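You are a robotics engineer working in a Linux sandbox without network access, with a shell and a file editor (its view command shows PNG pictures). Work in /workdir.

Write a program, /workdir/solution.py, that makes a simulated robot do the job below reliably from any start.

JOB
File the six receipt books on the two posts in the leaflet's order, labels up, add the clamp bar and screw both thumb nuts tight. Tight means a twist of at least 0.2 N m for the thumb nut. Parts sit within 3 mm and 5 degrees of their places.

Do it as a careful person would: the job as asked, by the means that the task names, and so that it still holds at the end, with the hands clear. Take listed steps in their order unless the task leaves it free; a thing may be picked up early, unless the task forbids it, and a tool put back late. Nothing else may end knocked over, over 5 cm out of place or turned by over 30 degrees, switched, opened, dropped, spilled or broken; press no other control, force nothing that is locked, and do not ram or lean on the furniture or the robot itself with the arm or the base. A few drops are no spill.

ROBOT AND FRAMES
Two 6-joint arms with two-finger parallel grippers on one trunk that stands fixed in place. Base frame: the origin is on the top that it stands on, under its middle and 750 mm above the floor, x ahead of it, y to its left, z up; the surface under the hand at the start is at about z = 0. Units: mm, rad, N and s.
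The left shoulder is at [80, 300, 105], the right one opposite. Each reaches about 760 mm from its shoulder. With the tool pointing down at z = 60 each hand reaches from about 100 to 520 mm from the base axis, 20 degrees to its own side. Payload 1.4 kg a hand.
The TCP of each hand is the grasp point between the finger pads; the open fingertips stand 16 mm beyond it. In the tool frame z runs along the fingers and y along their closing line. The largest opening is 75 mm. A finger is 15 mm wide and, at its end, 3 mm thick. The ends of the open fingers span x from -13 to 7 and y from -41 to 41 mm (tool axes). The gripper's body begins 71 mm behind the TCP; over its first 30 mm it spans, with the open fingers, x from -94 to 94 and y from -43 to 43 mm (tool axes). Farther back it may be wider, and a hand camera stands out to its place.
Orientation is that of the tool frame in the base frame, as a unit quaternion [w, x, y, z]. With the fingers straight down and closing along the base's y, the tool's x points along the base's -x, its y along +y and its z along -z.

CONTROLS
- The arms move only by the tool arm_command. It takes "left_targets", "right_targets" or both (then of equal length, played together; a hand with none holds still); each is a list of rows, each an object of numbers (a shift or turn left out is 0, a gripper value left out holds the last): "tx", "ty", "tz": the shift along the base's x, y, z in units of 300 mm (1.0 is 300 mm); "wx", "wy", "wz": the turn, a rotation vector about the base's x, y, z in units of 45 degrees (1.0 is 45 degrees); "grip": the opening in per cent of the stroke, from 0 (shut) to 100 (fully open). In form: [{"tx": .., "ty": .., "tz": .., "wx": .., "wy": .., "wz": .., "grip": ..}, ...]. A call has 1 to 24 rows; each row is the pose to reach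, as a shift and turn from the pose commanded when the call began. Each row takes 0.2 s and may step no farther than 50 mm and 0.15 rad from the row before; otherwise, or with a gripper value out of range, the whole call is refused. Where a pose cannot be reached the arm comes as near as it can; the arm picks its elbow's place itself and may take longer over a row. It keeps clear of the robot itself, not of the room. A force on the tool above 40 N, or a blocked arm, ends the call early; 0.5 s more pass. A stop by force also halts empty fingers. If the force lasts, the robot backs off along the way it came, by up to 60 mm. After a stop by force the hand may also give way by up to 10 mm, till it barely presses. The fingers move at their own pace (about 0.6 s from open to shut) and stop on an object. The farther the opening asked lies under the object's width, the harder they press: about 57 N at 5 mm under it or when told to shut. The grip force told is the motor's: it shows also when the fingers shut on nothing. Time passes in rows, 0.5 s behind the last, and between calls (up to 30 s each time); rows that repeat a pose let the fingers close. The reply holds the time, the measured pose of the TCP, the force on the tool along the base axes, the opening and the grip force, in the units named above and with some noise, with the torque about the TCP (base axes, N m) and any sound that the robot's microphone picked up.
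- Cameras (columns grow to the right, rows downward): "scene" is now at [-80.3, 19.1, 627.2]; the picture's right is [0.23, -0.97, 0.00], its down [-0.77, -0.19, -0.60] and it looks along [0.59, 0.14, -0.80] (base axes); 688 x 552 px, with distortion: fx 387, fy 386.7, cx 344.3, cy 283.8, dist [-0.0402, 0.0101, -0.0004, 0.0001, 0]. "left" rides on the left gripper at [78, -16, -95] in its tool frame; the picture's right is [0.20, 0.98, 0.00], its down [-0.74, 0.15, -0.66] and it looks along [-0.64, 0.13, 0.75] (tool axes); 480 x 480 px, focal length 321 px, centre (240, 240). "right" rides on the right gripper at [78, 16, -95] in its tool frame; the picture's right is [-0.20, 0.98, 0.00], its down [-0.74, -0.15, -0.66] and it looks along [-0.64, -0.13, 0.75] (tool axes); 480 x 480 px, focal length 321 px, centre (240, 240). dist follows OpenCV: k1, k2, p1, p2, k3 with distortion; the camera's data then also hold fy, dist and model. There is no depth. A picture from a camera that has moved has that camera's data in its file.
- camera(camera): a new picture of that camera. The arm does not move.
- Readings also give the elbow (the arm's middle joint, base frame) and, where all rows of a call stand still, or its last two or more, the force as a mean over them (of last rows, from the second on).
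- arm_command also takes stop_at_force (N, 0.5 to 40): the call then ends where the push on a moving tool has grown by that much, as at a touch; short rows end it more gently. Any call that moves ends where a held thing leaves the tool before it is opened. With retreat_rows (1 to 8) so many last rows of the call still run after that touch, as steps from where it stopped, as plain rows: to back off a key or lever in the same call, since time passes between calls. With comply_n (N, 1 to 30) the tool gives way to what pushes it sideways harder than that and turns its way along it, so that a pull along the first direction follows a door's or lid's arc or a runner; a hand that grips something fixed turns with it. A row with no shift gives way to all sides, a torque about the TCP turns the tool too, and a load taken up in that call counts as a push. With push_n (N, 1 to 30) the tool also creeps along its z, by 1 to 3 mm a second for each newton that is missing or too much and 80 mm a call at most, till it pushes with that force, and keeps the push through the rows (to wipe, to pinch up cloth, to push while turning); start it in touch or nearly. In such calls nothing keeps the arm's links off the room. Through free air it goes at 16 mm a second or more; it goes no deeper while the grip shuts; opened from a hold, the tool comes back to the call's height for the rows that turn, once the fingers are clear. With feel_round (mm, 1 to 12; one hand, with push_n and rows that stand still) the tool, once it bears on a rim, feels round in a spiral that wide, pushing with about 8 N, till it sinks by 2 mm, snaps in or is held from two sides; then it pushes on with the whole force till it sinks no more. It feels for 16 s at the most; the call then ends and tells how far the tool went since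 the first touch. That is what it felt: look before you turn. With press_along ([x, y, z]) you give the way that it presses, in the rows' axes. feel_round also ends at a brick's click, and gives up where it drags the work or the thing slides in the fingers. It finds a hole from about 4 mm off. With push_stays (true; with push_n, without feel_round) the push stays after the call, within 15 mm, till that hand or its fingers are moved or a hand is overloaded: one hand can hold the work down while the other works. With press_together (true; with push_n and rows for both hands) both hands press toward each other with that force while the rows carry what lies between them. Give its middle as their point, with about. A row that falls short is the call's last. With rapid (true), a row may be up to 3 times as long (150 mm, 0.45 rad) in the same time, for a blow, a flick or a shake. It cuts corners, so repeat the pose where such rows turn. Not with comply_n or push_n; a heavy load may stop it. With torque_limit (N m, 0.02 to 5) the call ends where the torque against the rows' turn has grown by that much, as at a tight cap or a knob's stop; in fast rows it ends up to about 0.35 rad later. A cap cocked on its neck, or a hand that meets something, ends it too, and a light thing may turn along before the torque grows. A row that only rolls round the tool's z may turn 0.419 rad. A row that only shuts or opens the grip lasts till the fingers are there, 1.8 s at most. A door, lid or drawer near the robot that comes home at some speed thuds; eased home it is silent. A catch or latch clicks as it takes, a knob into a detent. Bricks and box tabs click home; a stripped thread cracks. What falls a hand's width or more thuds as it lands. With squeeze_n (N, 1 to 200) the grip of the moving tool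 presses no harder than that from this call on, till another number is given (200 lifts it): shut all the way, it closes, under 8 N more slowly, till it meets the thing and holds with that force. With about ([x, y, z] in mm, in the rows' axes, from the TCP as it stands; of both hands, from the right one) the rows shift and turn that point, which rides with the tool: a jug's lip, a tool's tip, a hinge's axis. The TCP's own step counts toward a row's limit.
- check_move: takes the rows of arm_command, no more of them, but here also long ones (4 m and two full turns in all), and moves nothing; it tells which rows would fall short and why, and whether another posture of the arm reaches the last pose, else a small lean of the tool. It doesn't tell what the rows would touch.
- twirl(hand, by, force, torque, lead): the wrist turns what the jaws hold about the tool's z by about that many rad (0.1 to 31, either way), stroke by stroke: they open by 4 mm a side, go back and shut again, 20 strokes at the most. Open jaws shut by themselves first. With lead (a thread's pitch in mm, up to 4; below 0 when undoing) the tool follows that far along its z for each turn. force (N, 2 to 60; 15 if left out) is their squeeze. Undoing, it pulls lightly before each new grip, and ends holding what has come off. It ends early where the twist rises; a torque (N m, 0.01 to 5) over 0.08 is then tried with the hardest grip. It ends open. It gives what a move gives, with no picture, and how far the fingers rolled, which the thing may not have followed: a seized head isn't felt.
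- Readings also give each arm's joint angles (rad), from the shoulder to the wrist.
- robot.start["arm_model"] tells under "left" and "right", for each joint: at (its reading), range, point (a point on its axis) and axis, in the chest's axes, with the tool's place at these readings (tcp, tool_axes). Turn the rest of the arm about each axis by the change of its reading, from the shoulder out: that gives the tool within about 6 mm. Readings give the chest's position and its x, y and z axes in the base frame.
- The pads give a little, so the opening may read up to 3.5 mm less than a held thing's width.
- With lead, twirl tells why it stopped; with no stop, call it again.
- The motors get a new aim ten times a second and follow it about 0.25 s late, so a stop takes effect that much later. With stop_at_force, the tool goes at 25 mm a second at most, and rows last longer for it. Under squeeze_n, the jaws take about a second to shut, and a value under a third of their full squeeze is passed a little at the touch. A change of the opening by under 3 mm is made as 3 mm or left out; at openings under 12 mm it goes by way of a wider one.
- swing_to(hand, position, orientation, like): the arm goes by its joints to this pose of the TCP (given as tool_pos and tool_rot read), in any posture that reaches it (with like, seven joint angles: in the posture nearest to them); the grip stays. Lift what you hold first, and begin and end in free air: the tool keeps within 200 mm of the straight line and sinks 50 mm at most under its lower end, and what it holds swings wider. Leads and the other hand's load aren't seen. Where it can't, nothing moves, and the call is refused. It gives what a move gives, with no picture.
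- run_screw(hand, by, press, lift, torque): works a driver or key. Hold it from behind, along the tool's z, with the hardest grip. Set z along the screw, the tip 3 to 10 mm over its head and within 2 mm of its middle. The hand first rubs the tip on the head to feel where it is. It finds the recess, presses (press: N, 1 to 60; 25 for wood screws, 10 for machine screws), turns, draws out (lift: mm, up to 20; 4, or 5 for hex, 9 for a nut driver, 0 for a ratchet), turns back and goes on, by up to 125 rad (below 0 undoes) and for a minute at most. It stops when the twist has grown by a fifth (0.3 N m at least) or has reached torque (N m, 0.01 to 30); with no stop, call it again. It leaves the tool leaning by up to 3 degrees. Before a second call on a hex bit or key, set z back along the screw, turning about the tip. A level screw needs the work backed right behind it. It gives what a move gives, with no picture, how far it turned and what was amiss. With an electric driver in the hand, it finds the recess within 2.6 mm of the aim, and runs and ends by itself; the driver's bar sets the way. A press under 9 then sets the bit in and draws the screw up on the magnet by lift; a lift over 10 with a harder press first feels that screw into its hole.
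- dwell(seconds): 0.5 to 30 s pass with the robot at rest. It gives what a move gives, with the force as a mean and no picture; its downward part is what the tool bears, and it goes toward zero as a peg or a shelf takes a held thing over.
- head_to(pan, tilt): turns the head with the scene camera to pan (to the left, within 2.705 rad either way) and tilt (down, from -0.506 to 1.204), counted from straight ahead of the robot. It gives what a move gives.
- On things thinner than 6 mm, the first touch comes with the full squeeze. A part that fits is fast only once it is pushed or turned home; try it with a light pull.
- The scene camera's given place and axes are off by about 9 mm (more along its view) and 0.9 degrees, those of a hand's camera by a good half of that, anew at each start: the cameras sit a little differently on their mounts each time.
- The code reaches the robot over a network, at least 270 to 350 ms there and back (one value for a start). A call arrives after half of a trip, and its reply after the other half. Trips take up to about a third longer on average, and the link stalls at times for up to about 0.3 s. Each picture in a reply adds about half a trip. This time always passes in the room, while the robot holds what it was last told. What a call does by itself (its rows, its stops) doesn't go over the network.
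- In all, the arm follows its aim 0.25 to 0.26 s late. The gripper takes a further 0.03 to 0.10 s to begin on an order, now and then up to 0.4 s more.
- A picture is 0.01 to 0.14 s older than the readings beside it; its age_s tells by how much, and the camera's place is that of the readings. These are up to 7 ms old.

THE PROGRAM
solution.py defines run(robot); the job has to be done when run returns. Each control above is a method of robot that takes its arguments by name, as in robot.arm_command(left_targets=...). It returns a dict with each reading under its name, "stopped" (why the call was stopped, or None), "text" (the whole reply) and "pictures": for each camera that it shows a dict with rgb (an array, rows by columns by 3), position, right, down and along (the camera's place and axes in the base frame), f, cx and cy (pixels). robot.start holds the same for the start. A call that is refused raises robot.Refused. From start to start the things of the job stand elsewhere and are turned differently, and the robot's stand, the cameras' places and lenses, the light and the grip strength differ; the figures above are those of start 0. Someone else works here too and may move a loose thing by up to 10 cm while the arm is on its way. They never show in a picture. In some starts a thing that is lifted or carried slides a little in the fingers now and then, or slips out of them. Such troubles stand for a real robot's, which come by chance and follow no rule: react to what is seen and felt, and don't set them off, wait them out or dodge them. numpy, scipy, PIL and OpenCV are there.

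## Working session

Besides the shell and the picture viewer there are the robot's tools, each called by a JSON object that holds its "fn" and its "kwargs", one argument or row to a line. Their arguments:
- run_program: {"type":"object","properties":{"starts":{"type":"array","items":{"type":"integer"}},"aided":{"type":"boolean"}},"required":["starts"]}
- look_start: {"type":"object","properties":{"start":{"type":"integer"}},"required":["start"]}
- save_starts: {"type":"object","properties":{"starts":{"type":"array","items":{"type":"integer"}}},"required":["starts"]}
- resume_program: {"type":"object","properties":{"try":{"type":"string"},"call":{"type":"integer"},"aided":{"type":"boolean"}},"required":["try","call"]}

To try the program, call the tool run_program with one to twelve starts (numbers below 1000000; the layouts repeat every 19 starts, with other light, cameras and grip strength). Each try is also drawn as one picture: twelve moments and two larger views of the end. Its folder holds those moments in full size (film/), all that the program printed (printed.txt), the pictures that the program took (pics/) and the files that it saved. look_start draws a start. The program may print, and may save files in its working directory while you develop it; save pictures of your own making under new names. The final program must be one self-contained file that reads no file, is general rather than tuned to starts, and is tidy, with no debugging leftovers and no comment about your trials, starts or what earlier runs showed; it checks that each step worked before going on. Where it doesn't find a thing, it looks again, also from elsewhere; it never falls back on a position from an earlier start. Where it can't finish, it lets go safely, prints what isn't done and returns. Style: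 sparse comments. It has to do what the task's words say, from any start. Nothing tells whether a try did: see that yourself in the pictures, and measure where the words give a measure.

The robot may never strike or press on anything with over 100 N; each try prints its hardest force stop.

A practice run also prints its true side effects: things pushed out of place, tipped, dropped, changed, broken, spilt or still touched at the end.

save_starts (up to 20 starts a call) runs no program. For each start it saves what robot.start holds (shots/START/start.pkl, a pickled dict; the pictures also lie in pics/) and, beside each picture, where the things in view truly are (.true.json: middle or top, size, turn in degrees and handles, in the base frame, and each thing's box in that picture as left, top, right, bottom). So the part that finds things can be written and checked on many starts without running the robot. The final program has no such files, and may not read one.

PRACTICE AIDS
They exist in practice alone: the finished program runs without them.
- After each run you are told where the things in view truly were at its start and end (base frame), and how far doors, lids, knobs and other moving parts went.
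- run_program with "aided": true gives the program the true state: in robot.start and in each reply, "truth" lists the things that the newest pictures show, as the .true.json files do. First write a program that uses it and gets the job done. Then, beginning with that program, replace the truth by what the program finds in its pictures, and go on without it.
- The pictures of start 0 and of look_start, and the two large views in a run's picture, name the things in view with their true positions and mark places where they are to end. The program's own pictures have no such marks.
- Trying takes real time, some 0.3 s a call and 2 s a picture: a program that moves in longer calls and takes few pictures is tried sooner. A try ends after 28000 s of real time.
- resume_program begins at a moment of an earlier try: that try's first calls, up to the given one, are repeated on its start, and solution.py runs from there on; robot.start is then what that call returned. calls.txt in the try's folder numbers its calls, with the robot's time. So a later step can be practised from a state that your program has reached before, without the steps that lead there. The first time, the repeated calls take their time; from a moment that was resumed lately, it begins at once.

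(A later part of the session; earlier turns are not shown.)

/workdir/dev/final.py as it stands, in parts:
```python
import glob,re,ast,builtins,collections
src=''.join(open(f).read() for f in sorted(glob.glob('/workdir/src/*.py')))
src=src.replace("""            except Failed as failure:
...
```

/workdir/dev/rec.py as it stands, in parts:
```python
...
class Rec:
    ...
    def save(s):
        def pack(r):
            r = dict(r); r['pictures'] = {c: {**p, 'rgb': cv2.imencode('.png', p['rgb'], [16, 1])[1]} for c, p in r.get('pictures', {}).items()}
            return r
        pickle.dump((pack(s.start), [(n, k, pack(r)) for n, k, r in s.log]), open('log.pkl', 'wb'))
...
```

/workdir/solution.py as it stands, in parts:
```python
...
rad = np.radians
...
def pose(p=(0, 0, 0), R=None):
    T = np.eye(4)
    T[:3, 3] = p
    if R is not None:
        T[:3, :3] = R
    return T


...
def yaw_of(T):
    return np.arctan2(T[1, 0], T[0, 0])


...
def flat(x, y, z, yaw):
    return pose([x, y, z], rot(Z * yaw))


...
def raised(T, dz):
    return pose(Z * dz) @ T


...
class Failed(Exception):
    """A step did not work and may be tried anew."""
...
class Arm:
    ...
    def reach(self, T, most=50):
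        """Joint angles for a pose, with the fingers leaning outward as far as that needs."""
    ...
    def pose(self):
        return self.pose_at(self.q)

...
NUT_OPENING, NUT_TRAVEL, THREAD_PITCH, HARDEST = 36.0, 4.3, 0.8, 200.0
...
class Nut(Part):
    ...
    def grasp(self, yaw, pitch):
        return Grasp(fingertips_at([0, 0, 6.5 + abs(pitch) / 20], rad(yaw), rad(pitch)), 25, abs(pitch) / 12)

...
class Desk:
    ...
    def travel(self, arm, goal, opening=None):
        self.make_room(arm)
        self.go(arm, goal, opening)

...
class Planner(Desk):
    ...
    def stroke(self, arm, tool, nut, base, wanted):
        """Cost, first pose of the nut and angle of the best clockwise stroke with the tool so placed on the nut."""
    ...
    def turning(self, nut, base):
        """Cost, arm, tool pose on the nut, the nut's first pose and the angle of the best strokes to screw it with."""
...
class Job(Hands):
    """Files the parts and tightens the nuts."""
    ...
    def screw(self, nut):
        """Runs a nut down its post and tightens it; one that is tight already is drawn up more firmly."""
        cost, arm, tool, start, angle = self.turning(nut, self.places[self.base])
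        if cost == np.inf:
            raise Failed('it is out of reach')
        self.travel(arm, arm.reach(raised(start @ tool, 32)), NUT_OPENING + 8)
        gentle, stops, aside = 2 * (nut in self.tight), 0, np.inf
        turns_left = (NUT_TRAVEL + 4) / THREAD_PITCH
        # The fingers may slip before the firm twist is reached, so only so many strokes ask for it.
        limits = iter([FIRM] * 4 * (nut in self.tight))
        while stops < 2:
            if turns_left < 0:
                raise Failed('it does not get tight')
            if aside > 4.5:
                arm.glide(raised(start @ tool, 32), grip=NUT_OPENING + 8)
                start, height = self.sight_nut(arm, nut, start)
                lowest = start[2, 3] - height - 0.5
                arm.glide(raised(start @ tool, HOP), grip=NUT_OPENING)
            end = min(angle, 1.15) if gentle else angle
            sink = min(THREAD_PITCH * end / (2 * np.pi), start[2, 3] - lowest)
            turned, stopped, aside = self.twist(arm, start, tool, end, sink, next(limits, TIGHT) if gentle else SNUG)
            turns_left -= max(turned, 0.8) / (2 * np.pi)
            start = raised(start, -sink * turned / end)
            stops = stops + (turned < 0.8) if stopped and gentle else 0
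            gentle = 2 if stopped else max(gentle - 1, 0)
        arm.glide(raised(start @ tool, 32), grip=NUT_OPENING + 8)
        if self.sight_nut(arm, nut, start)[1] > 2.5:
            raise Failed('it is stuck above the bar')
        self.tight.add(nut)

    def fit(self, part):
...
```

```bash
cd /workdir; ls -ld --time-style=full-iso runs/037* | awk '{print $7, $9}' | cut -c1-8,19-; cat runs/037_start36*/printed.txt; ls runs/037_start368/pics | grep png | tail -75 | tr '\n' ' '; echo; awk '$1>=560' runs/037_start368/calls.txt | awk '{printf "%s:%s:%s ", $1,$2,substr($4,1,4)}'
```

```text
18:57:29 runs/037_start360
18:46:13 runs/037_start361
18:57:29 runs/037_start362
18:59:05 runs/037_start363
18:54:37 runs/037_start364
18:49:15 runs/037_start365
18:46:40 runs/037_start366
18:56:58 runs/037_start367
19:10:12 runs/037_start368
18:53:16 runs/037_start369
Stopped - second thumb nut: the fingers missed it. Not done: second thumb nut
235_left.png 242_left.png 246_left.png 252_right.png 254_right.png 261_right.png 264_right.png 271_right.png 275_right.png 281_left.png 283_left.png 286_scene.png 302_left.png 304_left.png 310_left.png 322_right.png 324_right.png 328_right.png 330_right.png 337_right.png 340_right.png 347_right.png 352_right.png 354_right.png 356_right.png 358_right.png 360_right.png 368_right.png 371_right.png 378_right.png 382_right.png 385_right.png 507_right.png 509_right.png 511_right.png 513_right.png 515_right.png 522_right.png 526_right.png 532_right.png 536_right.png 542_left.png 567_left.png 576_left.png 584_left.png 596_scene.png 600_left.png 623_scene.png 627_left.png 637_scene.png 641_left.png 651_scene.png 655_left.png 709_left.png 715_right.png 733_right.png 740_left.png 750_scene.png 754_left.png 764_scene.png 768_left.png 780_scene.png 784_left.png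 794_scene.png 798_left.png 809_scene.png 813_left.png 824_scene.png 828_left.png 838_scene.png 842_left.png 853_scene.png 857_left.png 867_scene.png 871_left.png 
560:1421.6:dwel 561:1422.9:arm_ 562:1424.2:arm_ 563:1425.6:dwel 564:1431.7:arm_ 565:1434.4:arm_ 566:1434.7:came 567:1441.2:arm_ 568:1444.0:arm_ 569:1445.1:arm_ 570:1445.5:came 571:1447.2:arm_ 572:1450.7:arm_ 573:1452.0:arm_ 574:1453.3:dwel 575:1454.6:arm_ 576:1455.9:arm_ 577:1457.3:dwel 578:1463.2:arm_ 579:1465.9:arm_ 580:1466.3:came 581:1473.0:arm_ 582:1475.7:arm_ 583:1476.8:arm_ 584:1477.2:came 585:1479.4:arm_ 586:1482.9:arm_ 587:1484.2:arm_ 588:1485.5:dwel 589:1487.0:arm_ 590:1488.3:arm_ 591:1489.7:dwel 592:1495.6:arm_ 593:1498.3:arm_ 594:1498.7:came 595:1505.3:arm_ 596:1508.0:arm_ 597:1509.1:arm_ 598:1509.5:came 599:1511.5:arm_ 600:1515.0:arm_ 601:1516.2:arm_ 602:1521.3:arm_ 603:1524.8:arm_ 604:1528.5:arm_ 605:1529.7:arm_ 606:1534.7:arm_ 607:1538.5:arm_ 608:1541.9:arm_ 609:1545.2:arm_ 610:1546.5:arm_ 611:1551.0:arm_ 612:1554.3:arm_ 613:1557.8:arm_ 614:1561.1:arm_ 615:1562.4:arm_ 616:1567.3:arm_ 617:1571.0:arm_ 618:1574.5:arm_ 619:1577.9:arm_ 620:1579.2:arm_ 621:1584.1:arm_ 622:1587.6:arm_ 623:1591.1:arm_ 624:1592.4:arm_ 625:1597.3:arm_ 626:1601.2:arm_ 627:1604.7:arm_ 628:1606.0:arm_ 629:1610.9:arm_ 630:1614.6:arm_ 631:1618.1:arm_ 632:1619.4:arm_ 633:1626.2:arm_ 634:1629.9:arm_ 635:1633.4:arm_ 636:1636.7:arm_ 637:1638.0:arm_ 638:1645.6:arm_ 639:1649.0:arm_ 640:1652.5:arm_ 641:1655.8:arm_ 642:1657.1:arm_ 643:1660.0:arm_ 644:1661.9:arm_ 645:1665.4:arm_ 646:1666.7:arm_ 647:1670.4:arm_ 648:1672.8:arm_ 649:1674.2:arm_ 650:1674.5:came 651:1681.4:arm_ 652:1684.1:arm_ 653:1689.9:arm_ 654:1690.9:arm_ 655:1692.0:arm_ 656:1692.4:came 657:1694.2:arm_ 658:1697.7:arm_ 659:1699.0:arm_ 660:1705.7:arm_ 661:1708.5:arm_ 662:1712.1:arm_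 663:1715.3:arm_ 664:1716.6:arm_ 665:1721.4:arm_ 666:1723.8:arm_ 667:1727.4:arm_ 668:1730.7:arm_ 669:1733.9:arm_ 670:1735.2:arm_ 671:1739.2:arm_ 672:1741.5:arm_ 673:1742.8:arm_ 674:1743.2:came 675:1749.9:arm_ 676:1751.0:arm_ 677:1756.9:arm_ 678:1759.6:arm_ 679:1760.7:arm_ 680:1761.1:came 681:1763.1:arm_ 682:1766.7:arm_ 683:1768.0:arm_ 684:1769.4:dwel 685:1770.7:arm_ 686:1771.9:arm_ 687:1773.3:dwel 688:1779.2:arm_ 689:1782.0:arm_ 690:1782.4:came 691:1789.0:arm_ 692:1791.6:arm_ 693:1792.7:arm_ 694:1793.1:came 695:1795.3:arm_ 696:1798.8:arm_ 697:1800.1:arm_ 698:1801.5:dwel 699:1802.8:arm_ 700:1804.1:arm_ 701:1805.5:dwel 702:1811.4:arm_ 703:1814.1:arm_ 704:1814.5:came 705:1821.2:arm_ 706:1823.9:arm_ 707:1825.0:arm_ 708:1825.4:came 709:1827.2:arm_ 710:1830.7:arm_ 711:1833.9:arm_ 712:1837.2:arm_ 713:1838.5:arm_ 714:1839.9:dwel 715:1841.1:arm_ 716:1842.4:arm_ 717:1843.8:dwel 718:1849.6:arm_ 719:1852.3:arm_ 720:1852.7:came 721:1859.3:arm_ 722:1862.0:arm_ 723:1863.1:arm_ 724:1863.5:came 725:1865.2:arm_ 726:1868.7:arm_ 727:1870.2:arm_ 728:1871.6:dwel 729:1872.9:arm_ 730:1874.2:arm_ 731:1875.5:dwel 732:1881.4:arm_ 733:1884.1:arm_ 734:1884.5:came 735:1891.2:arm_ 736:1893.8:arm_ 737:1894.9:arm_ 738:1895.3:came 739:1897.2:arm_ 740:1900.6:arm_ 741:1903.9:arm_ 742:1905.2:arm_ 743:1906.6:dwel 744:1907.8:arm_ 745:1909.2:arm_ 746:1910.5:dwel 747:1916.4:arm_ 748:1919.1:arm_ 749:1919.5:came 750:1926.1:arm_ 751:1928.8:arm_ 752:1929.9:arm_ 753:1930.2:came 754:1932.4:arm_ 755:1935.9:arm_ 756:1939.1:arm_ 757:1940.4:arm_ 758:1941.9:dwel 759:1943.2:arm_ 760:1944.5:arm_ 761:1945.9:dwel 762:1951.8:arm_ 763:1954.5:arm_ 764:1954.8:came 765:1961.2:arm_ 766:1963.9:arm_ 767:1965.0:arm_ 768:1965.3:came 769:1967.0:arm_ 770:1970.5:arm_ 771:1971.8:arm_ 772:1973.1:dwel 773:1974.4:arm_ 774:1975.7:arm_ 775:1977.1:dwel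 776:1982.9:arm_ 777:1985.6:arm_ 778:1986.0:came 779:1992.4:arm_ 780:1995.0:arm_ 781:1996.1:arm_ 782:1996.5:came 783:1998.2:arm_ 784:2001.8:arm_ 785:2005.1:arm_ 786:2006.4:arm_ 787:2007.8:dwel 788:2009.1:arm_ 789:2010.4:arm_ 790:2011.7:dwel 791:2017.6:arm_ 792:2020.2:arm_ 793:2020.6:came 794:2027.2:arm_ 795:2029.8:arm_ 796:2030.9:arm_ 797:2031.3:came 798:2033.5:arm_ 799:2037.0:arm_ 800:2038.3:arm_ 801:2039.7:dwel 802:2040.9:arm_ 803:2042.2:arm_ 804:2043.6:dwel 805:2049.5:arm_ 806:2052.2:arm_ 807:2052.6:came 808:2059.2:arm_ 809:2061.8:arm_ 810:2062.9:arm_ 811:2063.4:came 812:2065.1:arm_ 813:2068.6:arm_ 814:2071.8:arm_ 815:2073.1:arm_ 816:2074.5:dwel 817:2075.7:arm_ 818:2077.0:arm_ 819:2082.9:arm_ 820:2085.6:arm_ 821:2087.0:dwel 
```

View /workdir/runs/037_start368/film.png

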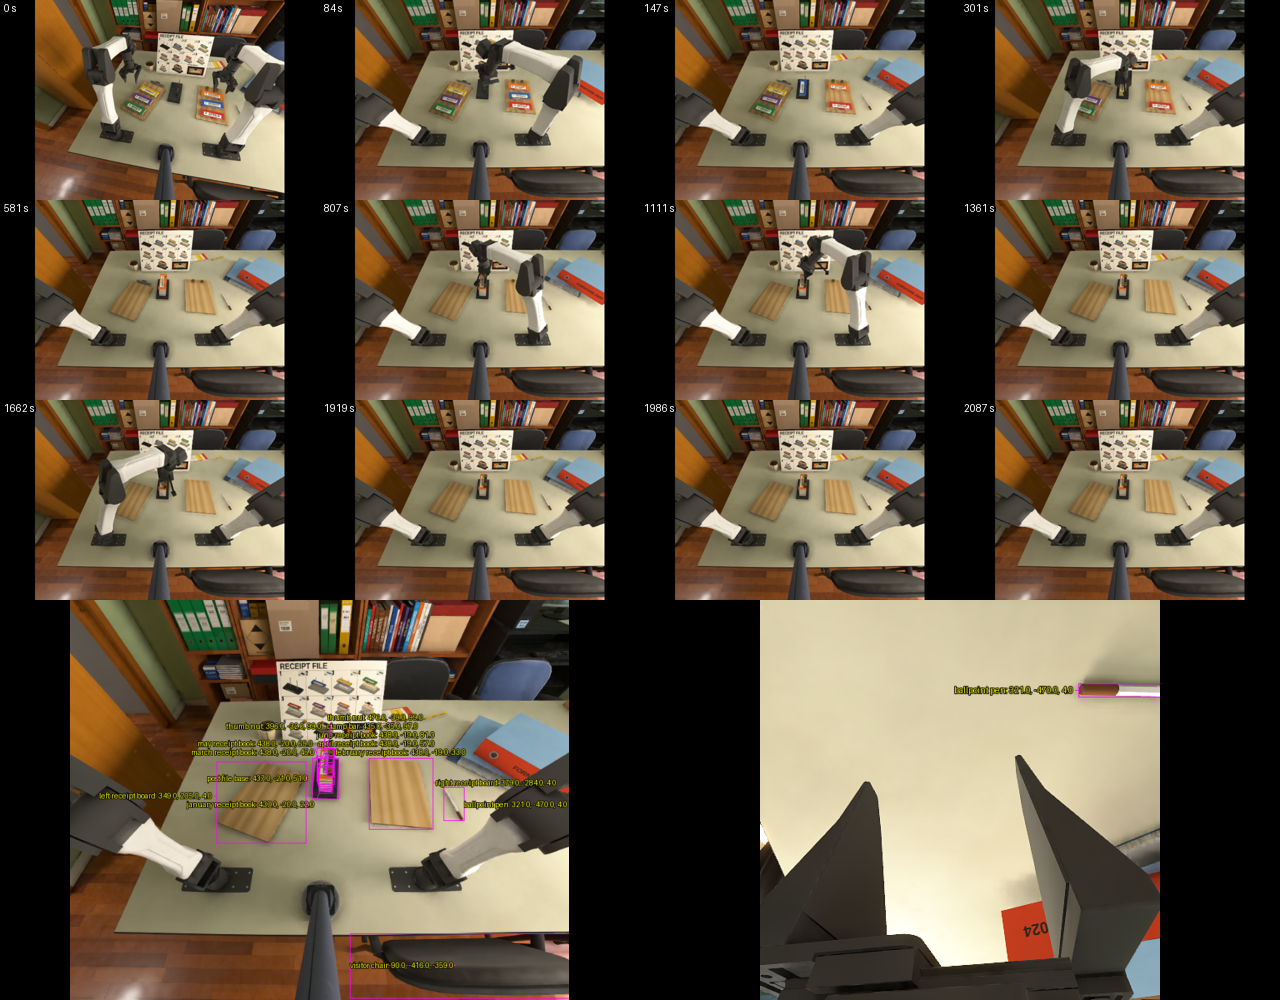

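```bash
cd /workdir; python3 - <<'E'
from PIL import Image
n=['542_left','576_left','655_left','709_left','740_left','871_left']
W=Image.new('RGB',(1440,960))
for i,k in enumerate(n): W.paste(Image.open(f'runs/037_start368/pics/{k}.png').convert('RGB'),(i%3*480,i//3*480))
W.save('/tmp/m368.png')
E
grep -n "def stroke" -A75 solution.py; grep -n "^class Nut" -A60 solution.py; grep -n "NUT_OPENING\|^HARDEST" solution.py | head; ls runs/037_start368/film
```

```text
1407:    def stroke(self, arm, tool, nut, base, wanted):
1408-        """Cost, first pose of the nut and angle of the best clockwise stroke with the tool so placed on the nut."""
1409-        count, seat = 24, base @ nut.seats[0]
1410-        step, points = 2 * np.pi / count, apply(base, self.bar.cloud() + self.bar.seats[0][:3, 3])
1411-        seats = [seat @ turn(-Z * step * i) for i in range(count)]
1412-        costs = [self.strain(arm, raised(S @ tool, 20), S @ tool)
1413-                 + max(0, 2 - self.clearance(S @ tool, 23, points)) for S in seats] * 2
1414-        ends = [max(0, 5 - self.clearance(S @ tool, NUT_OPENING, points)) for S in seats] * 2
1415-        options = [(max(costs[i:i + n + 1]) + 0.6 * ends[i] + 0.2 * ends[i + n] + 4 * (wanted / step / n - 1), i, n)
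1416-                   for i in range(count) for n in range(3, round(wanted / step) + 1)]
1417-        cost, i, n = min(options)
1418-        return cost, seats[i], n * step
1419-
1420-    def turning(self, nut, base):
1421-        """Cost, arm, tool pose on the nut, the nut's first pose and the angle of the best strokes to screw it with."""
1422-        options = []
1423-        for arm, pitch in itertools.product(self.arms, (0, 15, 25, 35)):
1424-            tool = raised(nut.grasp(0, pitch).tool @ pose(X * (1.5 - pitch / 10)), 1)
1425-            cost, start, angle = self.stroke(arm, tool, nut, base, rad(165))
1426-            options.append((cost + pitch / 12, arm, tool, start, angle))
1427-        return min(options, key=lambda option: option[0])
1428-
1429-    def direct(self, part, T, filings, leeway=np.inf):
1430-        """The plans that take the part from T straight to the posts."""
1431-        if tilt_of(part.grasp_frame(T)) > part.UPRIGHT:
1432-            return []
1433-        points, plans = self.obstacles(part), []
1434-        for plan in filings:
1435-            if not plans or plan.cost < min(other.cost for other in plans) + leeway:
1436-                plans.append(plan._replace(cost=plan.cost + self.pick_cost(plan.arm, part, T, plan.grasp, points)))
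1437-        return ranked(plans)
1438-
1439-    def allowed(self, arm, tool):
1440-        """Whether the hand can go down to a pose, with a margin toward the arm's foot."""
1441-        tool = pose(7 * unit(np.r_[arm.foot - tool[:2, 3], 0])) @ tool
1442-        path = [arm.reach(tool @ pose(-Z * back)) for back in (HOVER, 30, 0)]
1443-        return all(q is not None for q in path) and self.permits(arm, path)
1444-
1445-    def first_allowed(self, part, plans, count):
1446-        frame = part.grasp_frame(self.places[part])
1447-        return list(itertools.islice((plan for plan in plans[:90] if self.allowed(plan.arm, frame @ plan.grasp.tool)),
1448-                                     count))
1449-
1450-    def laid_down(self, H, part, P, yaw):
1451-        """The tool pose that sets a part held at H down at P, as upright as may be."""
1452-        lean = (unit(np.cross(Z, H[:3, 2])) if tilt_of(H) > rad(22) else X) * (np.pi - tilt_of(H))
1453-        tool = downward([0, 0, 0], yaw) @ turn(np.clip(lean, -STEEPEST, STEEPEST))
1454-        tool = pose(P - apply(tool @ H, part.middle)) @ tool
1455-        return raised(tool, P[2] - part.bottom(tool @ H))
1456-
1457-    def spot_for(self, arm, part, H, filings):
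1458-        """Cost and tool pose of the best place to lay a held part so that it can be taken anew and filed."""
1459-        bare, points = self.bare_levels(), self.obstacles(part)
1460-        feet = [arm.foot, filings[0].arm.foot] if filings else [arm.foot]
1461-        grid = np.array(list(itertools.product(range(140, 460, 20), range(-440, 441, 20))), float)
1462-        spots = np.array([np.r_[xy, z] for z in bare for xy in grid[bare[z](grid) > 30]]).reshape(-1, 3)
1463-        order = np.argsort(np.max([abs(norm(spots[:, :2] - foot, axis=1) - 300) for foot in feet], 0)
1464-                           + np.maximum(0, 210 - norm(spots, axis=1)))
1465-        options = []
1466-        for P in spots[order]:
1467-            here = []
1468-            for yaw in rad(np.arange(0, 360, 30)):
1469-                tool = self.laid_down(H, part, P, yaw)
1470-                T = part.settled(tool @ H)
1471-                if bare[P[2]](apply(T, part.cloud())).min() < 18:
1472-                    continue
1473-                cost = self.strain(arm, tool, raised(tool, 40))
1474-                if cost < np.inf and self.clearance(tool, OPEN, points, {part: H}, floor=-50) > 10:
1475-                    after = self.direct(part, T, filings[:40], 0)
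1476-                    here.append((cost + (after[0].cost if after else 50), tool))
1477-            here.sort(key=lambda option: option[0])
1478-            options += itertools.islice((option for option in here[:2] if self.allowed(arm, option[1])), 1)
1479-            if sum(cost < 50 for cost, _ in options) >= 3 or len(options) > 10:
1480-                break
1481-        return min(options, key=lambda option: option[0], default=(np.inf, None))
1482-
893:class Nut(Part):
894-    kind = 'thumb nut'
895-    AREA, STEP, SPAN, SURE, UPRIGHT = 500, 1.5, 12, 0.5, rad(60)
896-    HOLES, PLAY = [[0, 0, 0]], 1.1
897-    POLISH, LEVEL, LOOK, SQUEEZE = (30, 30, 2, 2, 2, 2), 5, (160, 20), HARDEST
898-    LYING = (resting([(0, 7.5), (0, 15.5), (180, 7.5)], [0], 7.5)
899-             + resting([(20, 9), (48, 11), (90, 12.5), (130, 11)], range(0, 360, 30), 7.5))
900-    RADIUS, HEIGHT, COLLAR, NECK = 12.6, 15.0, 4.85, 7.0
901-    boxes = np.array([[[-11.5, -11.5, COLLAR], [11.5, 11.5, HEIGHT]], [[-5, -5, 0], [5, 5, COLLAR]]])
902-
903-    def __init__(self, name, x):
904-        self.name = f'{name} thumb nut'
905-        self.seats = [pose([x, POST_Y, STACK + BAR])]
906-
907-    def colour(self, view):
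908-        return view.tinted(44, 20, 0.6)
909-
910-    def outline(self, eye):
911-        def drum(low, high, radius):
912-            edges = []
913-            for z, facing in ((high, eye[2] > high), (low, eye[2] < low)):
914-                E = ring([0, 0, z], radius, False, int(2.6 * radius))
915-                wall = ((E[:, :3] - eye) * E[:, 6:9]).sum(1) > 0
916-                E[:, 9] = wall != facing
917-                edges.append(E[wall | facing])
918-            if norm(eye[:2]) > 2 * radius:
919-                edges += [rod_side(Z * low, Z * high, radius, eye, s * np.cross(Z, eye), 2) for s in (-1, 1)]
920-            return np.vstack(edges)
921-
922-        def hidden(E, z, radius):
923-            share = (z - E[:, 2:3]) / (eye[2] - E[:, 2:3] + 1e-9)
924-            return (share[:, 0] > 0) & (norm((E[:, :3] + (eye - E[:, :3]) * share)[:, :2], axis=1) < radius + 0.4)
925-
926-        head, collar = drum(self.COLLAR, self.HEIGHT, self.RADIUS), drum(0, self.COLLAR, self.NECK)
927-        collar[:, 9] = 0
928-        if eye[2] < self.COLLAR:
929-            head = head[~hidden(head, 0, self.NECK)]
930-        else:
931-            collar = collar[~hidden(collar, self.COLLAR, self.RADIUS) & (collar[:, 2] < self.COLLAR)]
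932-        hole = ring([0, 0, self.HEIGHT if eye[2] > 0 else 0], 2.5, True, 20, -1)
933-        return np.vstack([head, collar, hole[:20 * (abs(unit(eye - Z * 7.5)[2]) > 0.2)]])
934-
935-    def grasp_frame(self, T):
936-        """A tipped nut's x is turned toward where it leans."""
937-        if tilt_of(T) < rad(self.LEVEL):
938-            return levelled(T, self.middle)
939-        return T @ turn(Z * np.arctan2(-T[2, 1], -T[2, 0]))
940-
941-    def grasp(self, yaw, pitch):
942-        return Grasp(fingertips_at([0, 0, 6.5 + abs(pitch) / 20], rad(yaw), rad(pitch)), 25, abs(pitch) / 12)
943-
944-    def grasps(self, T):
945-        if tilt_of(T) < rad(self.LEVEL):
946-            return [self.grasp(yaw, pitch) for yaw in range(0, 360, 20) for pitch in (0, 10, 20, 30, 36, -10)]
947-        T, grasps = self.grasp_frame(T), []
948-        ways = [np.arctan2(T[1, 2], T[0, 2])] if tilt_of(T) < rad(165) else rad(np.arange(0, 360, 30))
949-        for way, lean, side in itertools.product(ways, rad(np.arange(-18, 39, 7)), (-1, 1)):
950-            tool = fingertips_at(apply(T, self.middle), way + (side > 0) * np.pi, side * lean) @ pose(Z * 5)
951-            lowest = apply(tool, corners([-6, 0, 16], [7, 0, 16]))[:, 2].min() - max(0, self.bottom(T))
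952-            if tilt_of(T) - lean < rad(150):
953-                grasps.append(Grasp(inv(T) @ raised(tool, max(0, 3 - lowest)), 25, abs(tilt_of(T) - lean) * 4, False))
670:NUT_OPENING, NUT_TRAVEL, THREAD_PITCH, HARDEST = 36.0, 4.3, 0.8, 200.0
1414:        ends = [max(0, 5 - self.clearance(S @ tool, NUT_OPENING, points)) for S in seats] * 2
1862:        blocked = arm.rows(rows, [NUT_OPENING - 6] * 3 + [NUT_OPENING] * (len(rows) - 3), rapid=True)
1872:        self.travel(arm, arm.reach(raised(start @ tool, 32)), NUT_OPENING + 8)
1881:                arm.glide(raised(start @ tool, 32), grip=NUT_OPENING + 8)
1884:                arm.glide(raised(start @ tool, HOP), grip=NUT_OPENING)
1892:        arm.glide(raised(start @ tool, 32), grip=NUT_OPENING + 8)
00_0s.png
01_84s.png
02_147s.png
03_301s.png
04_581s.png
05_807s.png
06_1111s.png
07_1361s.png
08_1662s.png
09_1919s.png
10_1986s.png
11_2087s.png
```

View /tmp/m368.png

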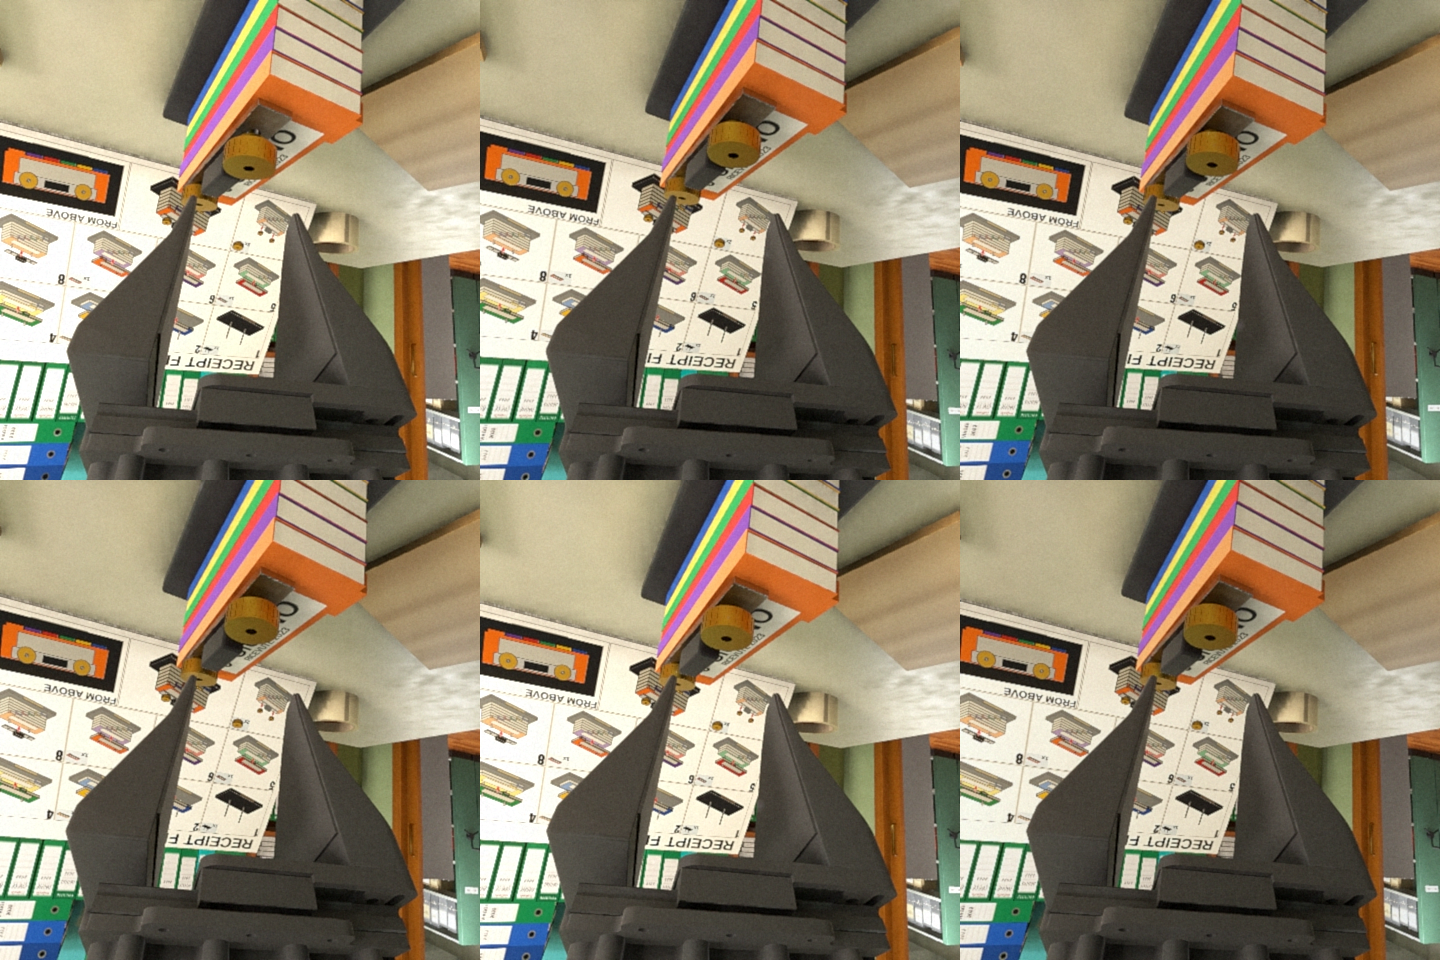

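```bash
cd /workdir; grep -n "tried" solution.py; cat > /tmp/opt.py <<'E'
import sys, pickle, itertools, time
sys.path.insert(0,'/workdir')
import numpy as np
from solution import *
class R:
    start=pickle.load(open('/workdir/shots/349/start.pkl','rb')); Refused=Exception
job=Job(R())
for P in ((437,-21,175),(447,24,-176),(447,-25,19)):
    base=flat(P[0],P[1],0,rad(P[2])); job.places[job.base]=base; job.base.filed=list(job.parts)
    for nut in job.nuts:
        print(P, nut.name,(base@nut.seats[0])[:3,3].round())
        for arm,pitch in itertools.product(job.arms,(0,15,25,35)):
            tool = raised(nut.grasp(0, pitch).tool @ pose(X * (1.5 - pitch / 10)), 1)
            cost,start,angle=job.stroke(arm,tool,nut,base,rad(165))
            T=start@tool
            print('   ',arm.side,pitch,round(cost+pitch/12,1),round(np.degrees(angle)),round(np.degrees(yaw_of(start))),T[:3,2].round(2),T[:3,1].round(2))
E
timeout 100 python3 /tmp/opt.py
```

```text
102:    """A step did not work and may be tried anew."""
1364:        self.tried = Counter()
1404:            plans.append(Plan(cost + grasp.cost + self.tried[part, arm, grasp.key], arm, grasp, True))
1490:            picks = [Plan(cost + self.tried[part, arm, grasp.key] + self.pick_cost(arm, part, T, grasp, points),
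1817:            self.tried[part, plan.arm, plan.grasp.key] += 1
(437, -21, 175) first thumb nut [476. -38.  92.]
    left 0 inf 45 175 [ 0.  0. -1.] [-0.09 -1.    0.  ]
    left 15 inf 45 175 [-0.26  0.02 -0.97] [-0.09 -1.    0.  ]
    left 25 inf 45 175 [-0.42  0.04 -0.91] [-0.09 -1.    0.  ]
    left 35 10.6 75 -5 [ 0.57 -0.05 -0.82] [0.09 1.   0.  ]
    right 0 inf 45 175 [ 0.  0. -1.] [-0.09 -1.    0.  ]
    right 15 inf 45 175 [-0.26  0.02 -0.97] [-0.09 -1.    0.  ]
    right 25 10.7 75 70 [ 0.14  0.4  -0.91] [-0.94  0.34  0.  ]
    right 35 7.9 105 85 [ 0.05  0.57 -0.82] [-1.    0.09  0.  ]
(437, -21, 175) second thumb nut [396. -31.  92.]
    left 0 inf 45 175 [ 0.  0. -1.] [-0.09 -1.    0.  ]
    left 15 inf 45 175 [-0.26  0.02 -0.97] [-0.09 -1.    0.  ]
    left 25 7.0 105 10 [ 0.42  0.07 -0.91] [-0.17  0.98  0.  ]
    left 35 6.1 105 10 [ 0.56  0.1  -0.82] [-0.17  0.98  0.  ]
    right 0 inf 45 175 [ 0.  0. -1.] [-0.09 -1.    0.  ]
    right 15 8.8 90 85 [ 0.02  0.26 -0.97] [-1.    0.09  0.  ]
    right 25 7.3 120 100 [-0.07  0.42 -0.91] [-0.98 -0.17  0.  ]
    right 35 7.4 120 100 [-0.1   0.56 -0.82] [-0.98 -0.17  0.  ]
(447, 24, -176) first thumb nut [488.  13.  92.]
    left 0 inf 45 -176 [ 0.  0. -1.] [ 0.07 -1.    0.  ]
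    left 15 inf 45 -176 [-0.26 -0.02 -0.97] [ 0.07 -1.    0.  ]
    left 25 16.6 45 -11 [ 0.41 -0.08 -0.91] [0.19 0.98 0.  ]
    left 35 7.9 105 19 [ 0.54  0.19 -0.82] [-0.33  0.95  0.  ]
    right 0 inf 45 -176 [ 0.  0. -1.] [ 0.07 -1.    0.  ]
    right 15 inf 45 -176 [-0.26 -0.02 -0.97] [ 0.07 -1.    0.  ]
    right 25 inf 45 -176 [-0.42 -0.03 -0.91] [ 0.07 -1.    0.  ]
    right 35 12.3 75 79 [ 0.11  0.56 -0.82] [-0.98  0.19  0.  ]
(447, 24, -176) second thumb nut [408.   7.  92.]
    left 0 inf 45 -176 [ 0.  0. -1.] [ 0.07 -1.    0.  ]
    left 15 11.1 60 -11 [ 0.25 -0.05 -0.97] [0.19 0.98 0.  ]
    left 25 6.3 90 4 [ 0.42  0.03 -0.91] [-0.07  1.    0.  ]
    left 35 5.5 120 19 [ 0.54  0.19 -0.82] [-0.33  0.95  0.  ]
    right 0 inf 45 -176 [ 0.  0. -1.] [ 0.07 -1.    0.  ]
    right 15 17.7 45 64 [ 0.11  0.23 -0.97] [-0.9   0.44  0.  ]
    right 25 8.0 105 94 [-0.03  0.42 -0.91] [-1.   -0.07  0.  ]
    right 35 7.8 105 94 [-0.04  0.57 -0.82] [-1.   -0.07  0.  ]
(447, -25, 19) first thumb nut [405. -25.  92.]
    left 0 inf 45 19 [ 0.  0. -1.] [-0.33  0.95  0.  ]
    left 15 inf 45 19 [ 0.24  0.08 -0.97] [-0.33  0.95  0.  ]
    left 25 7.2 90 4 [ 0.42  0.03 -0.91] [-0.07  1.    0.  ]
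    left 35 6.1 105 4 [ 0.57  0.04 -0.82] [-0.07  1.    0.  ]
    right 0 inf 45 19 [ 0.  0. -1.] [-0.33  0.95  0.  ]
    right 15 9.1 75 64 [ 0.11  0.23 -0.97] [-0.9   0.44  0.  ]
    right 25 6.9 75 64 [ 0.19  0.38 -0.91] [-0.9   0.44  0.  ]
    right 35 6.8 90 64 [ 0.25  0.52 -0.82] [-0.9   0.44  0.  ]
(447, -25, 19) second thumb nut [480.   1.  92.]
    left 0 inf 45 19 [ 0.  0. -1.] [-0.33  0.95  0.  ]
    left 15 inf 45 19 [ 0.24  0.08 -0.97] [-0.33  0.95  0.  ]
    left 25 17.4 45 -11 [ 0.41 -0.08 -0.91] [0.19 0.98 0.  ]
    left 35 8.3 105 19 [ 0.54  0.19 -0.82] [-0.33  0.95  0.  ]
    right 0 inf 45 19 [ 0.  0. -1.] [-0.33  0.95  0.  ]
    right 15 inf 45 19 [ 0.24  0.08 -0.97] [-0.33  0.95  0.  ]
    right 25 inf 45 19 [ 0.4   0.14 -0.91] [-0.33  0.95  0.  ]
    right 35 10.1 90 79 [ 0.11  0.56 -0.82] [-0.98  0.19  0.  ]
```

```bash
cd /workdir; grep -n "turning(" src/*.py; grep -n "def key" -A4 solution.py; cp -r src dev/src_v2
python3 - <<'E'
import glob
def rep(a,b):
    hits=[p for p in glob.glob('src/*.py') if a in open(p).read()]
    assert len(hits)==1 and open(hits[0]).read().count(a)==1,(a,hits)
    s=open(hits[0]).read(); open(hits[0],'w').write(s.replace(a,b))
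rep('''"""Cost, arm, tool pose on the nut, the nut's first pose and the angle of the best strokes to screw it with."""''',
    '''"""Cost, arm, lean, tool pose on the nut, the nut's first pose and the angle of the best strokes for it."""''')
rep("options.append((cost + pitch / 12, arm, tool, start, angle))","options.append((cost + pitch / 12 + 3 * self.tried[nut, arm, pitch], arm, pitch, tool, start, angle))")
rep("cost, arm, tool, start, angle = self.turning(nut, self.places[self.base])","cost, arm, pitch, tool, start, angle = self.turning(nut, self.places[self.base])")
rep("""            raise Failed('it is out of reach')
        self.travel(arm, arm.reach(raised(start @ tool, 32)), NUT_OPENING + 8)
""","""            raise Failed('it is out of reach')
        # Should this way fail, the next attempt prefers another hand or lean.
        self.tried[nut, arm, pitch] += 1
        self.travel(arm, arm.reach(raised(start @ tool, 32)), NUT_OPENING + 8)
""")
rep("""            raise Failed('it is stuck above the bar')
""","""            raise Failed('it is stuck above the bar')
        self.tried[nut, arm, pitch] -= 1
""")
E
python3 dev/final.py; diff dev/final_v2.py solution.py; python3 -c "import solution"; grep -n "turning(" solution.py; cp solution.py dev/final_v3.py
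```

```text
src/70_plan.py:72:    def turning(self, nut, base):
src/80_job.py:378:        cost, arm, tool, start, angle = self.turning(nut, self.places[self.base])
used once: []
attrs never read: set()
unused in grasps {'T'}
undefined: set()
lines 1941 long []
1421c1421
<         """Cost, arm, tool pose on the nut, the nut's first pose and the angle of the best strokes to screw it with."""
---
>         """Cost, arm, lean, tool pose on the nut, the nut's first pose and the angle of the best strokes for it."""
1426c1426
<             options.append((cost + pitch / 12, arm, tool, start, angle))
---
>             options.append((cost + pitch / 12 + 3 * self.tried[nut, arm, pitch], arm, pitch, tool, start, angle))
1869c1869
<         cost, arm, tool, start, angle = self.turning(nut, self.places[self.base])
---
>         cost, arm, pitch, tool, start, angle = self.turning(nut, self.places[self.base])
1871a1872,1873
>         # Should this way fail, the next attempt prefers another hand or lean.
>         self.tried[nut, arm, pitch] += 1
1894a1897
>         self.tried[nut, arm, pitch] -= 1
1420:    def turning(self, nut, base):
1869:        cost, arm, pitch, tool, start, angle = self.turning(nut, self.places[self.base])
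```

```bash
cd /workdir; grep -n "key\b" solution.py | grep -v "key=" ; cat > /tmp/opt2.py <<'E'
import sys, pickle
sys.path.insert(0,'/workdir')
from solution import *
class R:
    start=pickle.load(open('/workdir/shots/349/start.pkl','rb')); Refused=Exception
job=Job(R()); base=flat(437,-21,0,rad(175)); job.places[job.base]=base; job.base.filed=list(job.parts)
nut=job.nuts[1]
for k in range(6):
    cost,arm,pitch,tool,start,angle=job.turning(nut,base); print(round(cost,1),arm.side,pitch); job.tried[nut,arm,pitch]+=1
E
timeout 100 python3 /tmp/opt2.py
```

```text
394:        key = (hue, width, saturation)
395:        if key not in self.maps:
397:            self.maps[key] = np.float32(ramp(-off, -width, 4) * ramp(self.saturation, saturation, 0.1)
399:        return self.maps[key]
692:        self.key = tuple(self.tool.round(2).ravel())
1398:                key = arm, round(grasp.tool[2, 2], 2), grasp.tool[2, 0] > 0
1399:                if key not in costs:
1400:                    costs[key] = self.stroke(arm, grasp.tool, part, base, rad(45))[0]
1401:                cost = costs[key]
1404:            plans.append(Plan(cost + grasp.cost + self.tried[part, arm, grasp.key], arm, grasp, True))
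1490:            picks = [Plan(cost + self.tried[part, arm, grasp.key] + self.pick_cost(arm, part, T, grasp, points),
1817:            self.tried[part, plan.arm, plan.grasp.key] += 1
6.1 left 35
7.0 left 25
7.3 right 25
7.4 right 35
8.8 right 15
9.1 left 35
```

{"fn": "run_program", "kwargs": {
  "starts": [368,387,406,370]
}}

```text
start 368: the program ran to its end; ended at 1841 s after 709 calls; force stops 0; side effects: none; picture: runs/038_start368/film.png
truly, at the start (base frame, mm): post file base middle [438.0, -21.0, 51.0], turned 176.0 degrees; january receipt book middle [362.0, -282.0, 14.0], turned -94.0 degrees; february receipt book middle [411.0, 181.0, 14.0], turned -113.0 degrees; march receipt book middle [254.0, 242.0, 14.0], turned -110.0 degrees; april receipt book middle [277.0, -272.0, 14.0], turned -97.0 degrees; may receipt book middle [332.0, 211.0, 14.0], turned -108.0 degrees; june receipt book middle [444.0, -291.0, 14.0], turned -98.0 degrees; clamp bar middle [513.0, 130.0, 8.0], turned -109.0 degrees; thumb nut middle [511.0, -263.0, 16.0], turned -96.0 degrees; thumb nut middle [503.0, -332.0, 16.0], turned -96.0 degrees; right receipt board middle [379.0, -284.0, 4.0], turned -96.0 degrees; left receipt board middle [349.0, 205.0, 4.0], turned -111.0 degrees; ballpoint pen middle [321.0, -470.0, 4.0], turned -172.0 degrees; tape roll middle [705.0, 235.0, 24.0], turned 180.0 degrees; receipt file leaflet middle [740.0, -45.0, 133.0], turned -90.0 degrees
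truly, at the end (base frame, mm): post file base middle [438.0, -21.0, 51.0], turned 175.0 degrees; january receipt book middle [438.0, -19.0, 22.0], turned 175.0 degrees; february receipt book middle [439.0, -19.0, 33.0], turned 175.0 degrees; march receipt book middle [439.0, -19.0, 45.0], turned 175.0 degrees; april receipt book middle [438.0, -19.0, 57.0], turned 176.0 degrees; may receipt book middle [439.0, -18.0, 69.0], turned 175.0 degrees; june receipt book middle [437.0, -19.0, 81.0], turned 176.0 degrees; clamp bar middle [436.0, -35.0, 97.0], turned 175.0 degrees; thumb nut middle [397.0, -32.0, 99.0], turned 45.0 degrees; thumb nut middle [476.0, -38.0, 99.0], turned 126.0 degrees; ballpoint pen middle [321.0, -470.0, 4.0], turned -172.0 degrees; right receipt board middle [379.0, -284.0, 4.0], turned -96.0 degrees; left receipt board middle [349.0, 205.0, 4.0], turned -111.0 degrees; visitor chair middle [90.0, -416.0, -359.0], turned 90.0 degrees
truly, parts that move: file cover turns from 0 (shut) to 178 (open) degrees: -0 at the start, -0 to -0 on the way, -0 at the end; file cover turns from 0 (shut) to 178 (open) degrees: -0 at the start, -0 to -0 on the way, -0 at the end; file cover turns from 0 (shut) to 178 (open) degrees: -0 at the start, -0 to -0 on the way, -0 at the end

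start 387: the program ran to its end; ended at 1754 s after 696 calls; force stops 0; side effects: none; picture: runs/038_start387/film.png
truly, at the start (base frame, mm): post file base middle [438.0, -21.0, 51.0], turned 176.0 degrees; january receipt book middle [362.0, -282.0, 14.0], turned -94.0 degrees; february receipt book middle [411.0, 181.0, 14.0], turned -113.0 degrees; march receipt book middle [254.0, 242.0, 14.0], turned -110.0 degrees; april receipt book middle [277.0, -272.0, 14.0], turned -97.0 degrees; may receipt book middle [332.0, 211.0, 14.0], turned -108.0 degrees; june receipt book middle [444.0, -291.0, 14.0], turned -98.0 degrees; clamp bar middle [513.0, 130.0, 8.0], turned -109.0 degrees; thumb nut middle [511.0, -263.0, 16.0], turned -96.0 degrees; thumb nut middle [503.0, -332.0, 16.0], turned -96.0 degrees; right receipt board middle [379.0, -284.0, 4.0], turned -96.0 degrees; left receipt board middle [349.0, 205.0, 4.0], turned -111.0 degrees; ballpoint pen middle [321.0, -470.0, 4.0], turned -172.0 degrees; tape roll middle [705.0, 235.0, 24.0], turned 180.0 degrees; receipt file leaflet middle [740.0, -45.0, 133.0], turned -90.0 degrees
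truly, at the end (base frame, mm): post file base middle [438.0, -21.0, 51.0], turned 175.0 degrees; january receipt book middle [437.0, -19.0, 22.0], turned 175.0 degrees; february receipt book middle [439.0, -19.0, 33.0], turned 175.0 degrees; march receipt book middle [439.0, -19.0, 45.0], turned 175.0 degrees; april receipt book middle [438.0, -18.0, 57.0], turned 175.0 degrees; may receipt book middle [438.0, -18.0, 69.0], turned 175.0 degrees; june receipt book middle [438.0, -18.0, 81.0], turned 176.0 degrees; clamp bar middle [436.0, -35.0, 97.0], turned 175.0 degrees; thumb nut middle [397.0, -32.0, 99.0], turned 114.0 degrees; thumb nut middle [476.0, -38.0, 99.0], turned 125.0 degrees; ballpoint pen middle [321.0, -470.0, 4.0], turned -172.0 degrees; right receipt board middle [379.0, -284.0, 4.0], turned -96.0 degrees; left receipt board middle [349.0, 205.0, 4.0], turned -111.0 degrees; visitor chair middle [90.0, -416.0, -359.0], turned 90.0 degrees
truly, parts that move: file cover turns from 0 (shut) to 178 (open) degrees: -0 at the start, -0 to -0 on the way, -0 at the end

start 406: the program ran to its end; ended at 1688 s after 642 calls; force stops 0; side effects: none; picture: runs/038_start406/film.png
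truly, at the start (base frame, mm): post file base middle [438.0, -21.0, 51.0], turned 176.0 degrees; january receipt book middle [362.0, -282.0, 14.0], turned -94.0 degrees; february receipt book middle [411.0, 181.0, 14.0], turned -113.0 degrees; march receipt book middle [254.0, 242.0, 14.0], turned -110.0 degrees; april receipt book middle [277.0, -272.0, 14.0], turned -97.0 degrees; may receipt book middle [332.0, 211.0, 14.0], turned -108.0 degrees; june receipt book middle [444.0, -291.0, 14.0], turned -98.0 degrees; clamp bar middle [513.0, 130.0, 8.0], turned -109.0 degrees; thumb nut middle [511.0, -263.0, 16.0], turned -96.0 degrees; thumb nut middle [503.0, -332.0, 16.0], turned -96.0 degrees; right receipt board middle [379.0, -284.0, 4.0], turned -96.0 degrees; left receipt board middle [349.0, 205.0, 4.0], turned -111.0 degrees; ballpoint pen middle [321.0, -470.0, 4.0], turned -172.0 degrees; tape roll middle [705.0, 235.0, 24.0], turned 180.0 degrees; receipt file leaflet middle [740.0, -45.0, 133.0], turned -90.0 degrees
truly, at the end (base frame, mm): post file base middle [438.0, -21.0, 51.0], turned 175.0 degrees; january receipt book middle [439.0, -19.0, 22.0], turned 175.0 degrees; february receipt book middle [437.0, -20.0, 33.0], turned 175.0 degrees; march receipt book middle [439.0, -19.0, 45.0], turned 175.0 degrees; april receipt book middle [437.0, -20.0, 57.0], turned 175.0 degrees; may receipt book middle [438.0, -19.0, 69.0], turned 175.0 degrees; june receipt book middle [438.0, -19.0, 81.0], turned 175.0 degrees; clamp bar middle [436.0, -35.0, 97.0], turned 174.0 degrees; thumb nut middle [476.0, -39.0, 99.0], turned 135.0 degrees; thumb nut middle [397.0, -32.0, 99.0], turned 148.0 degrees; ballpoint pen middle [321.0, -470.0,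 4.0], turned -172.0 degrees; right receipt board middle [379.0, -284.0, 4.0], turned -96.0 degrees; left receipt board middle [349.0, 205.0, 4.0], turned -111.0 degrees; visitor chair middle [90.0, -416.0, -359.0], turned 90.0 degrees
truly, parts that move: file cover turns from 0 (shut) to 178 (open) degrees: -0 at the start, -0 to -0 on the way, -0 at the end

start 370: the program ran to its end; ended at 1365 s after 529 calls; force stops 0; side effects: none; picture: runs/038_start370/film.png
truly, at the start (base frame, mm): post file base middle [318.0, 107.0, 51.0], turned -3.0 degrees; january receipt book middle [310.0, -156.0, 14.0], turned -79.0 degrees; february receipt book middle [355.0, 367.0, 14.0], turned 101.0 degrees; march receipt book middle [160.0, 254.0, 14.0], turned -88.0 degrees; april receipt book middle [226.0, -169.0, 14.0], turned -82.0 degrees; may receipt book middle [237.0, 317.0, 14.0], turned 95.0 degrees; june receipt book middle [392.0, -144.0, 14.0], turned -83.0 degrees; clamp bar middle [440.0, 350.0, 18.0], turned -90.0 degrees; thumb nut middle [445.0, -275.0, 8.0], turned 33.0 degrees; thumb nut middle [463.0, -97.0, 16.0], turned 84.0 degrees; left receipt board middle [310.0, 350.0, 4.0], turned -90.0 degrees; ballpoint pen middle [271.0, -320.0, 4.0], turned -172.0 degrees; right receipt board middle [327.0, -154.0, 4.0], turned -81.0 degrees; tape roll middle [655.0, 385.0, 24.0], turned 180.0 degrees; receipt file leaflet middle [633.0, 108.0, 133.0], turned -88.0 degrees; file cover middle [519.0, -591.0, 44.0], turned to -0.0 degrees (shut 0.0, open 178.0)
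truly, at the end (base frame, mm): post file base middle [318.0, 107.0, 51.0], turned -3.0 degrees; january receipt book middle [317.0, 105.0, 22.0], turned -3.0 degrees; february receipt book middle [317.0, 105.0, 33.0], turned -3.0 degrees; march receipt book middle [317.0, 105.0, 45.0], turned -3.0 degrees; april receipt book middle [318.0, 105.0, 57.0], turned -3.0 degrees; may receipt book middle [317.0, 105.0, 69.0], turned -3.0 degrees; june receipt book middle [318.0, 105.0, 81.0], turned -3.0 degrees; clamp bar middle [318.0, 121.0, 97.0], turned 178.0 degrees; thumb nut middle [358.0, 119.0, 99.0], turned 95.0 degrees; thumb nut middle [278.0, 123.0, 99.0], turned -22.0 degrees; ballpoint pen middle [271.0, -320.0, 4.0], turned -172.0 degrees; left receipt board middle [310.0, 350.0, 4.0], turned -90.0 degrees; file cover middle [426.0, -666.0, 119.0], turned to -0.0 degrees (shut 0.0, open 178.0); lever arch file middle [425.0, -665.0, 83.0], turned -144.0 degrees; file cover middle [519.0, -591.0, 44.0], turned to -0.0 degrees (shut 0.0, open 178.0); lever arch file middle [520.0, -590.0, 23.0], turned 138.0 degrees
truly, parts that move: file cover turns from 0 (shut) to 178 (open) degrees: -0 at the start, -0 to -0 on the way, -0 at the end; file cover turns from 0 (shut) to 178 (open) degrees: -0 at the start, -0 to -0 on the way, -0 at the end; file cover turns from 0 (shut) to 178 (open) degrees: -0 at the start, -0 to -0 on the way, -0 at the end
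```

```bash
cd /workdir; ls -ld --time-style=full-iso runs/038* | awk '{print $7, $9}' | cut -c1-8,19-; wc -c runs/038*/printed.txt; for s in 368 387 406 370; do echo $s; ls runs/038_start$s/pics | grep png | tail -26 | sed 's/.png//' | tr '\n' ' '; echo; done
```

```text
20:31:46 runs/038_start368
20:12:02 runs/038_start370
20:26:07 runs/038_start387
20:26:56 runs/038_start406
0 runs/038_start368/printed.txt
0 runs/038_start370/printed.txt
0 runs/038_start387/printed.txt
0 runs/038_start406/printed.txt
0 total
368
355_right 359_right 363_right 493_right 495_right 497_right 500_right 502_right 509_right 512_right 517_right 521_right 528_left 545_scene 549_left 673_left 679_right 696_scene 700_left 711_scene 715_right 730_right 736_left 746_scene 750_right 766_right 
387
386_right 391_right 393_right 395_right 397_right 399_right 407_right 410_right 415_right 419_right 423_right 560_right 562_right 564_right 566_right 568_right 575_right 578_right 583_right 587_right 593_left 703_left 710_right 730_right 736_left 754_left 
406
339_right 343_right 353_right 355_right 358_right 363_right 367_right 371_right 425_right 499_right 501_right 503_right 505_right 507_right 514_right 517_right 523_right 527_right 533_left 639_left 645_right 663_right 670_left 680_scene 684_left 699_left 
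370
276_left 282_left 286_right 288_right 294_left 296_left 303_left 307_left 317_left 321_left 324_left 405_left 409_right 411_right 414_right 416_right 423_right 427_right 433_right 437_right 442_left 542_left 545_left 558_left 561_left 584_left 
```

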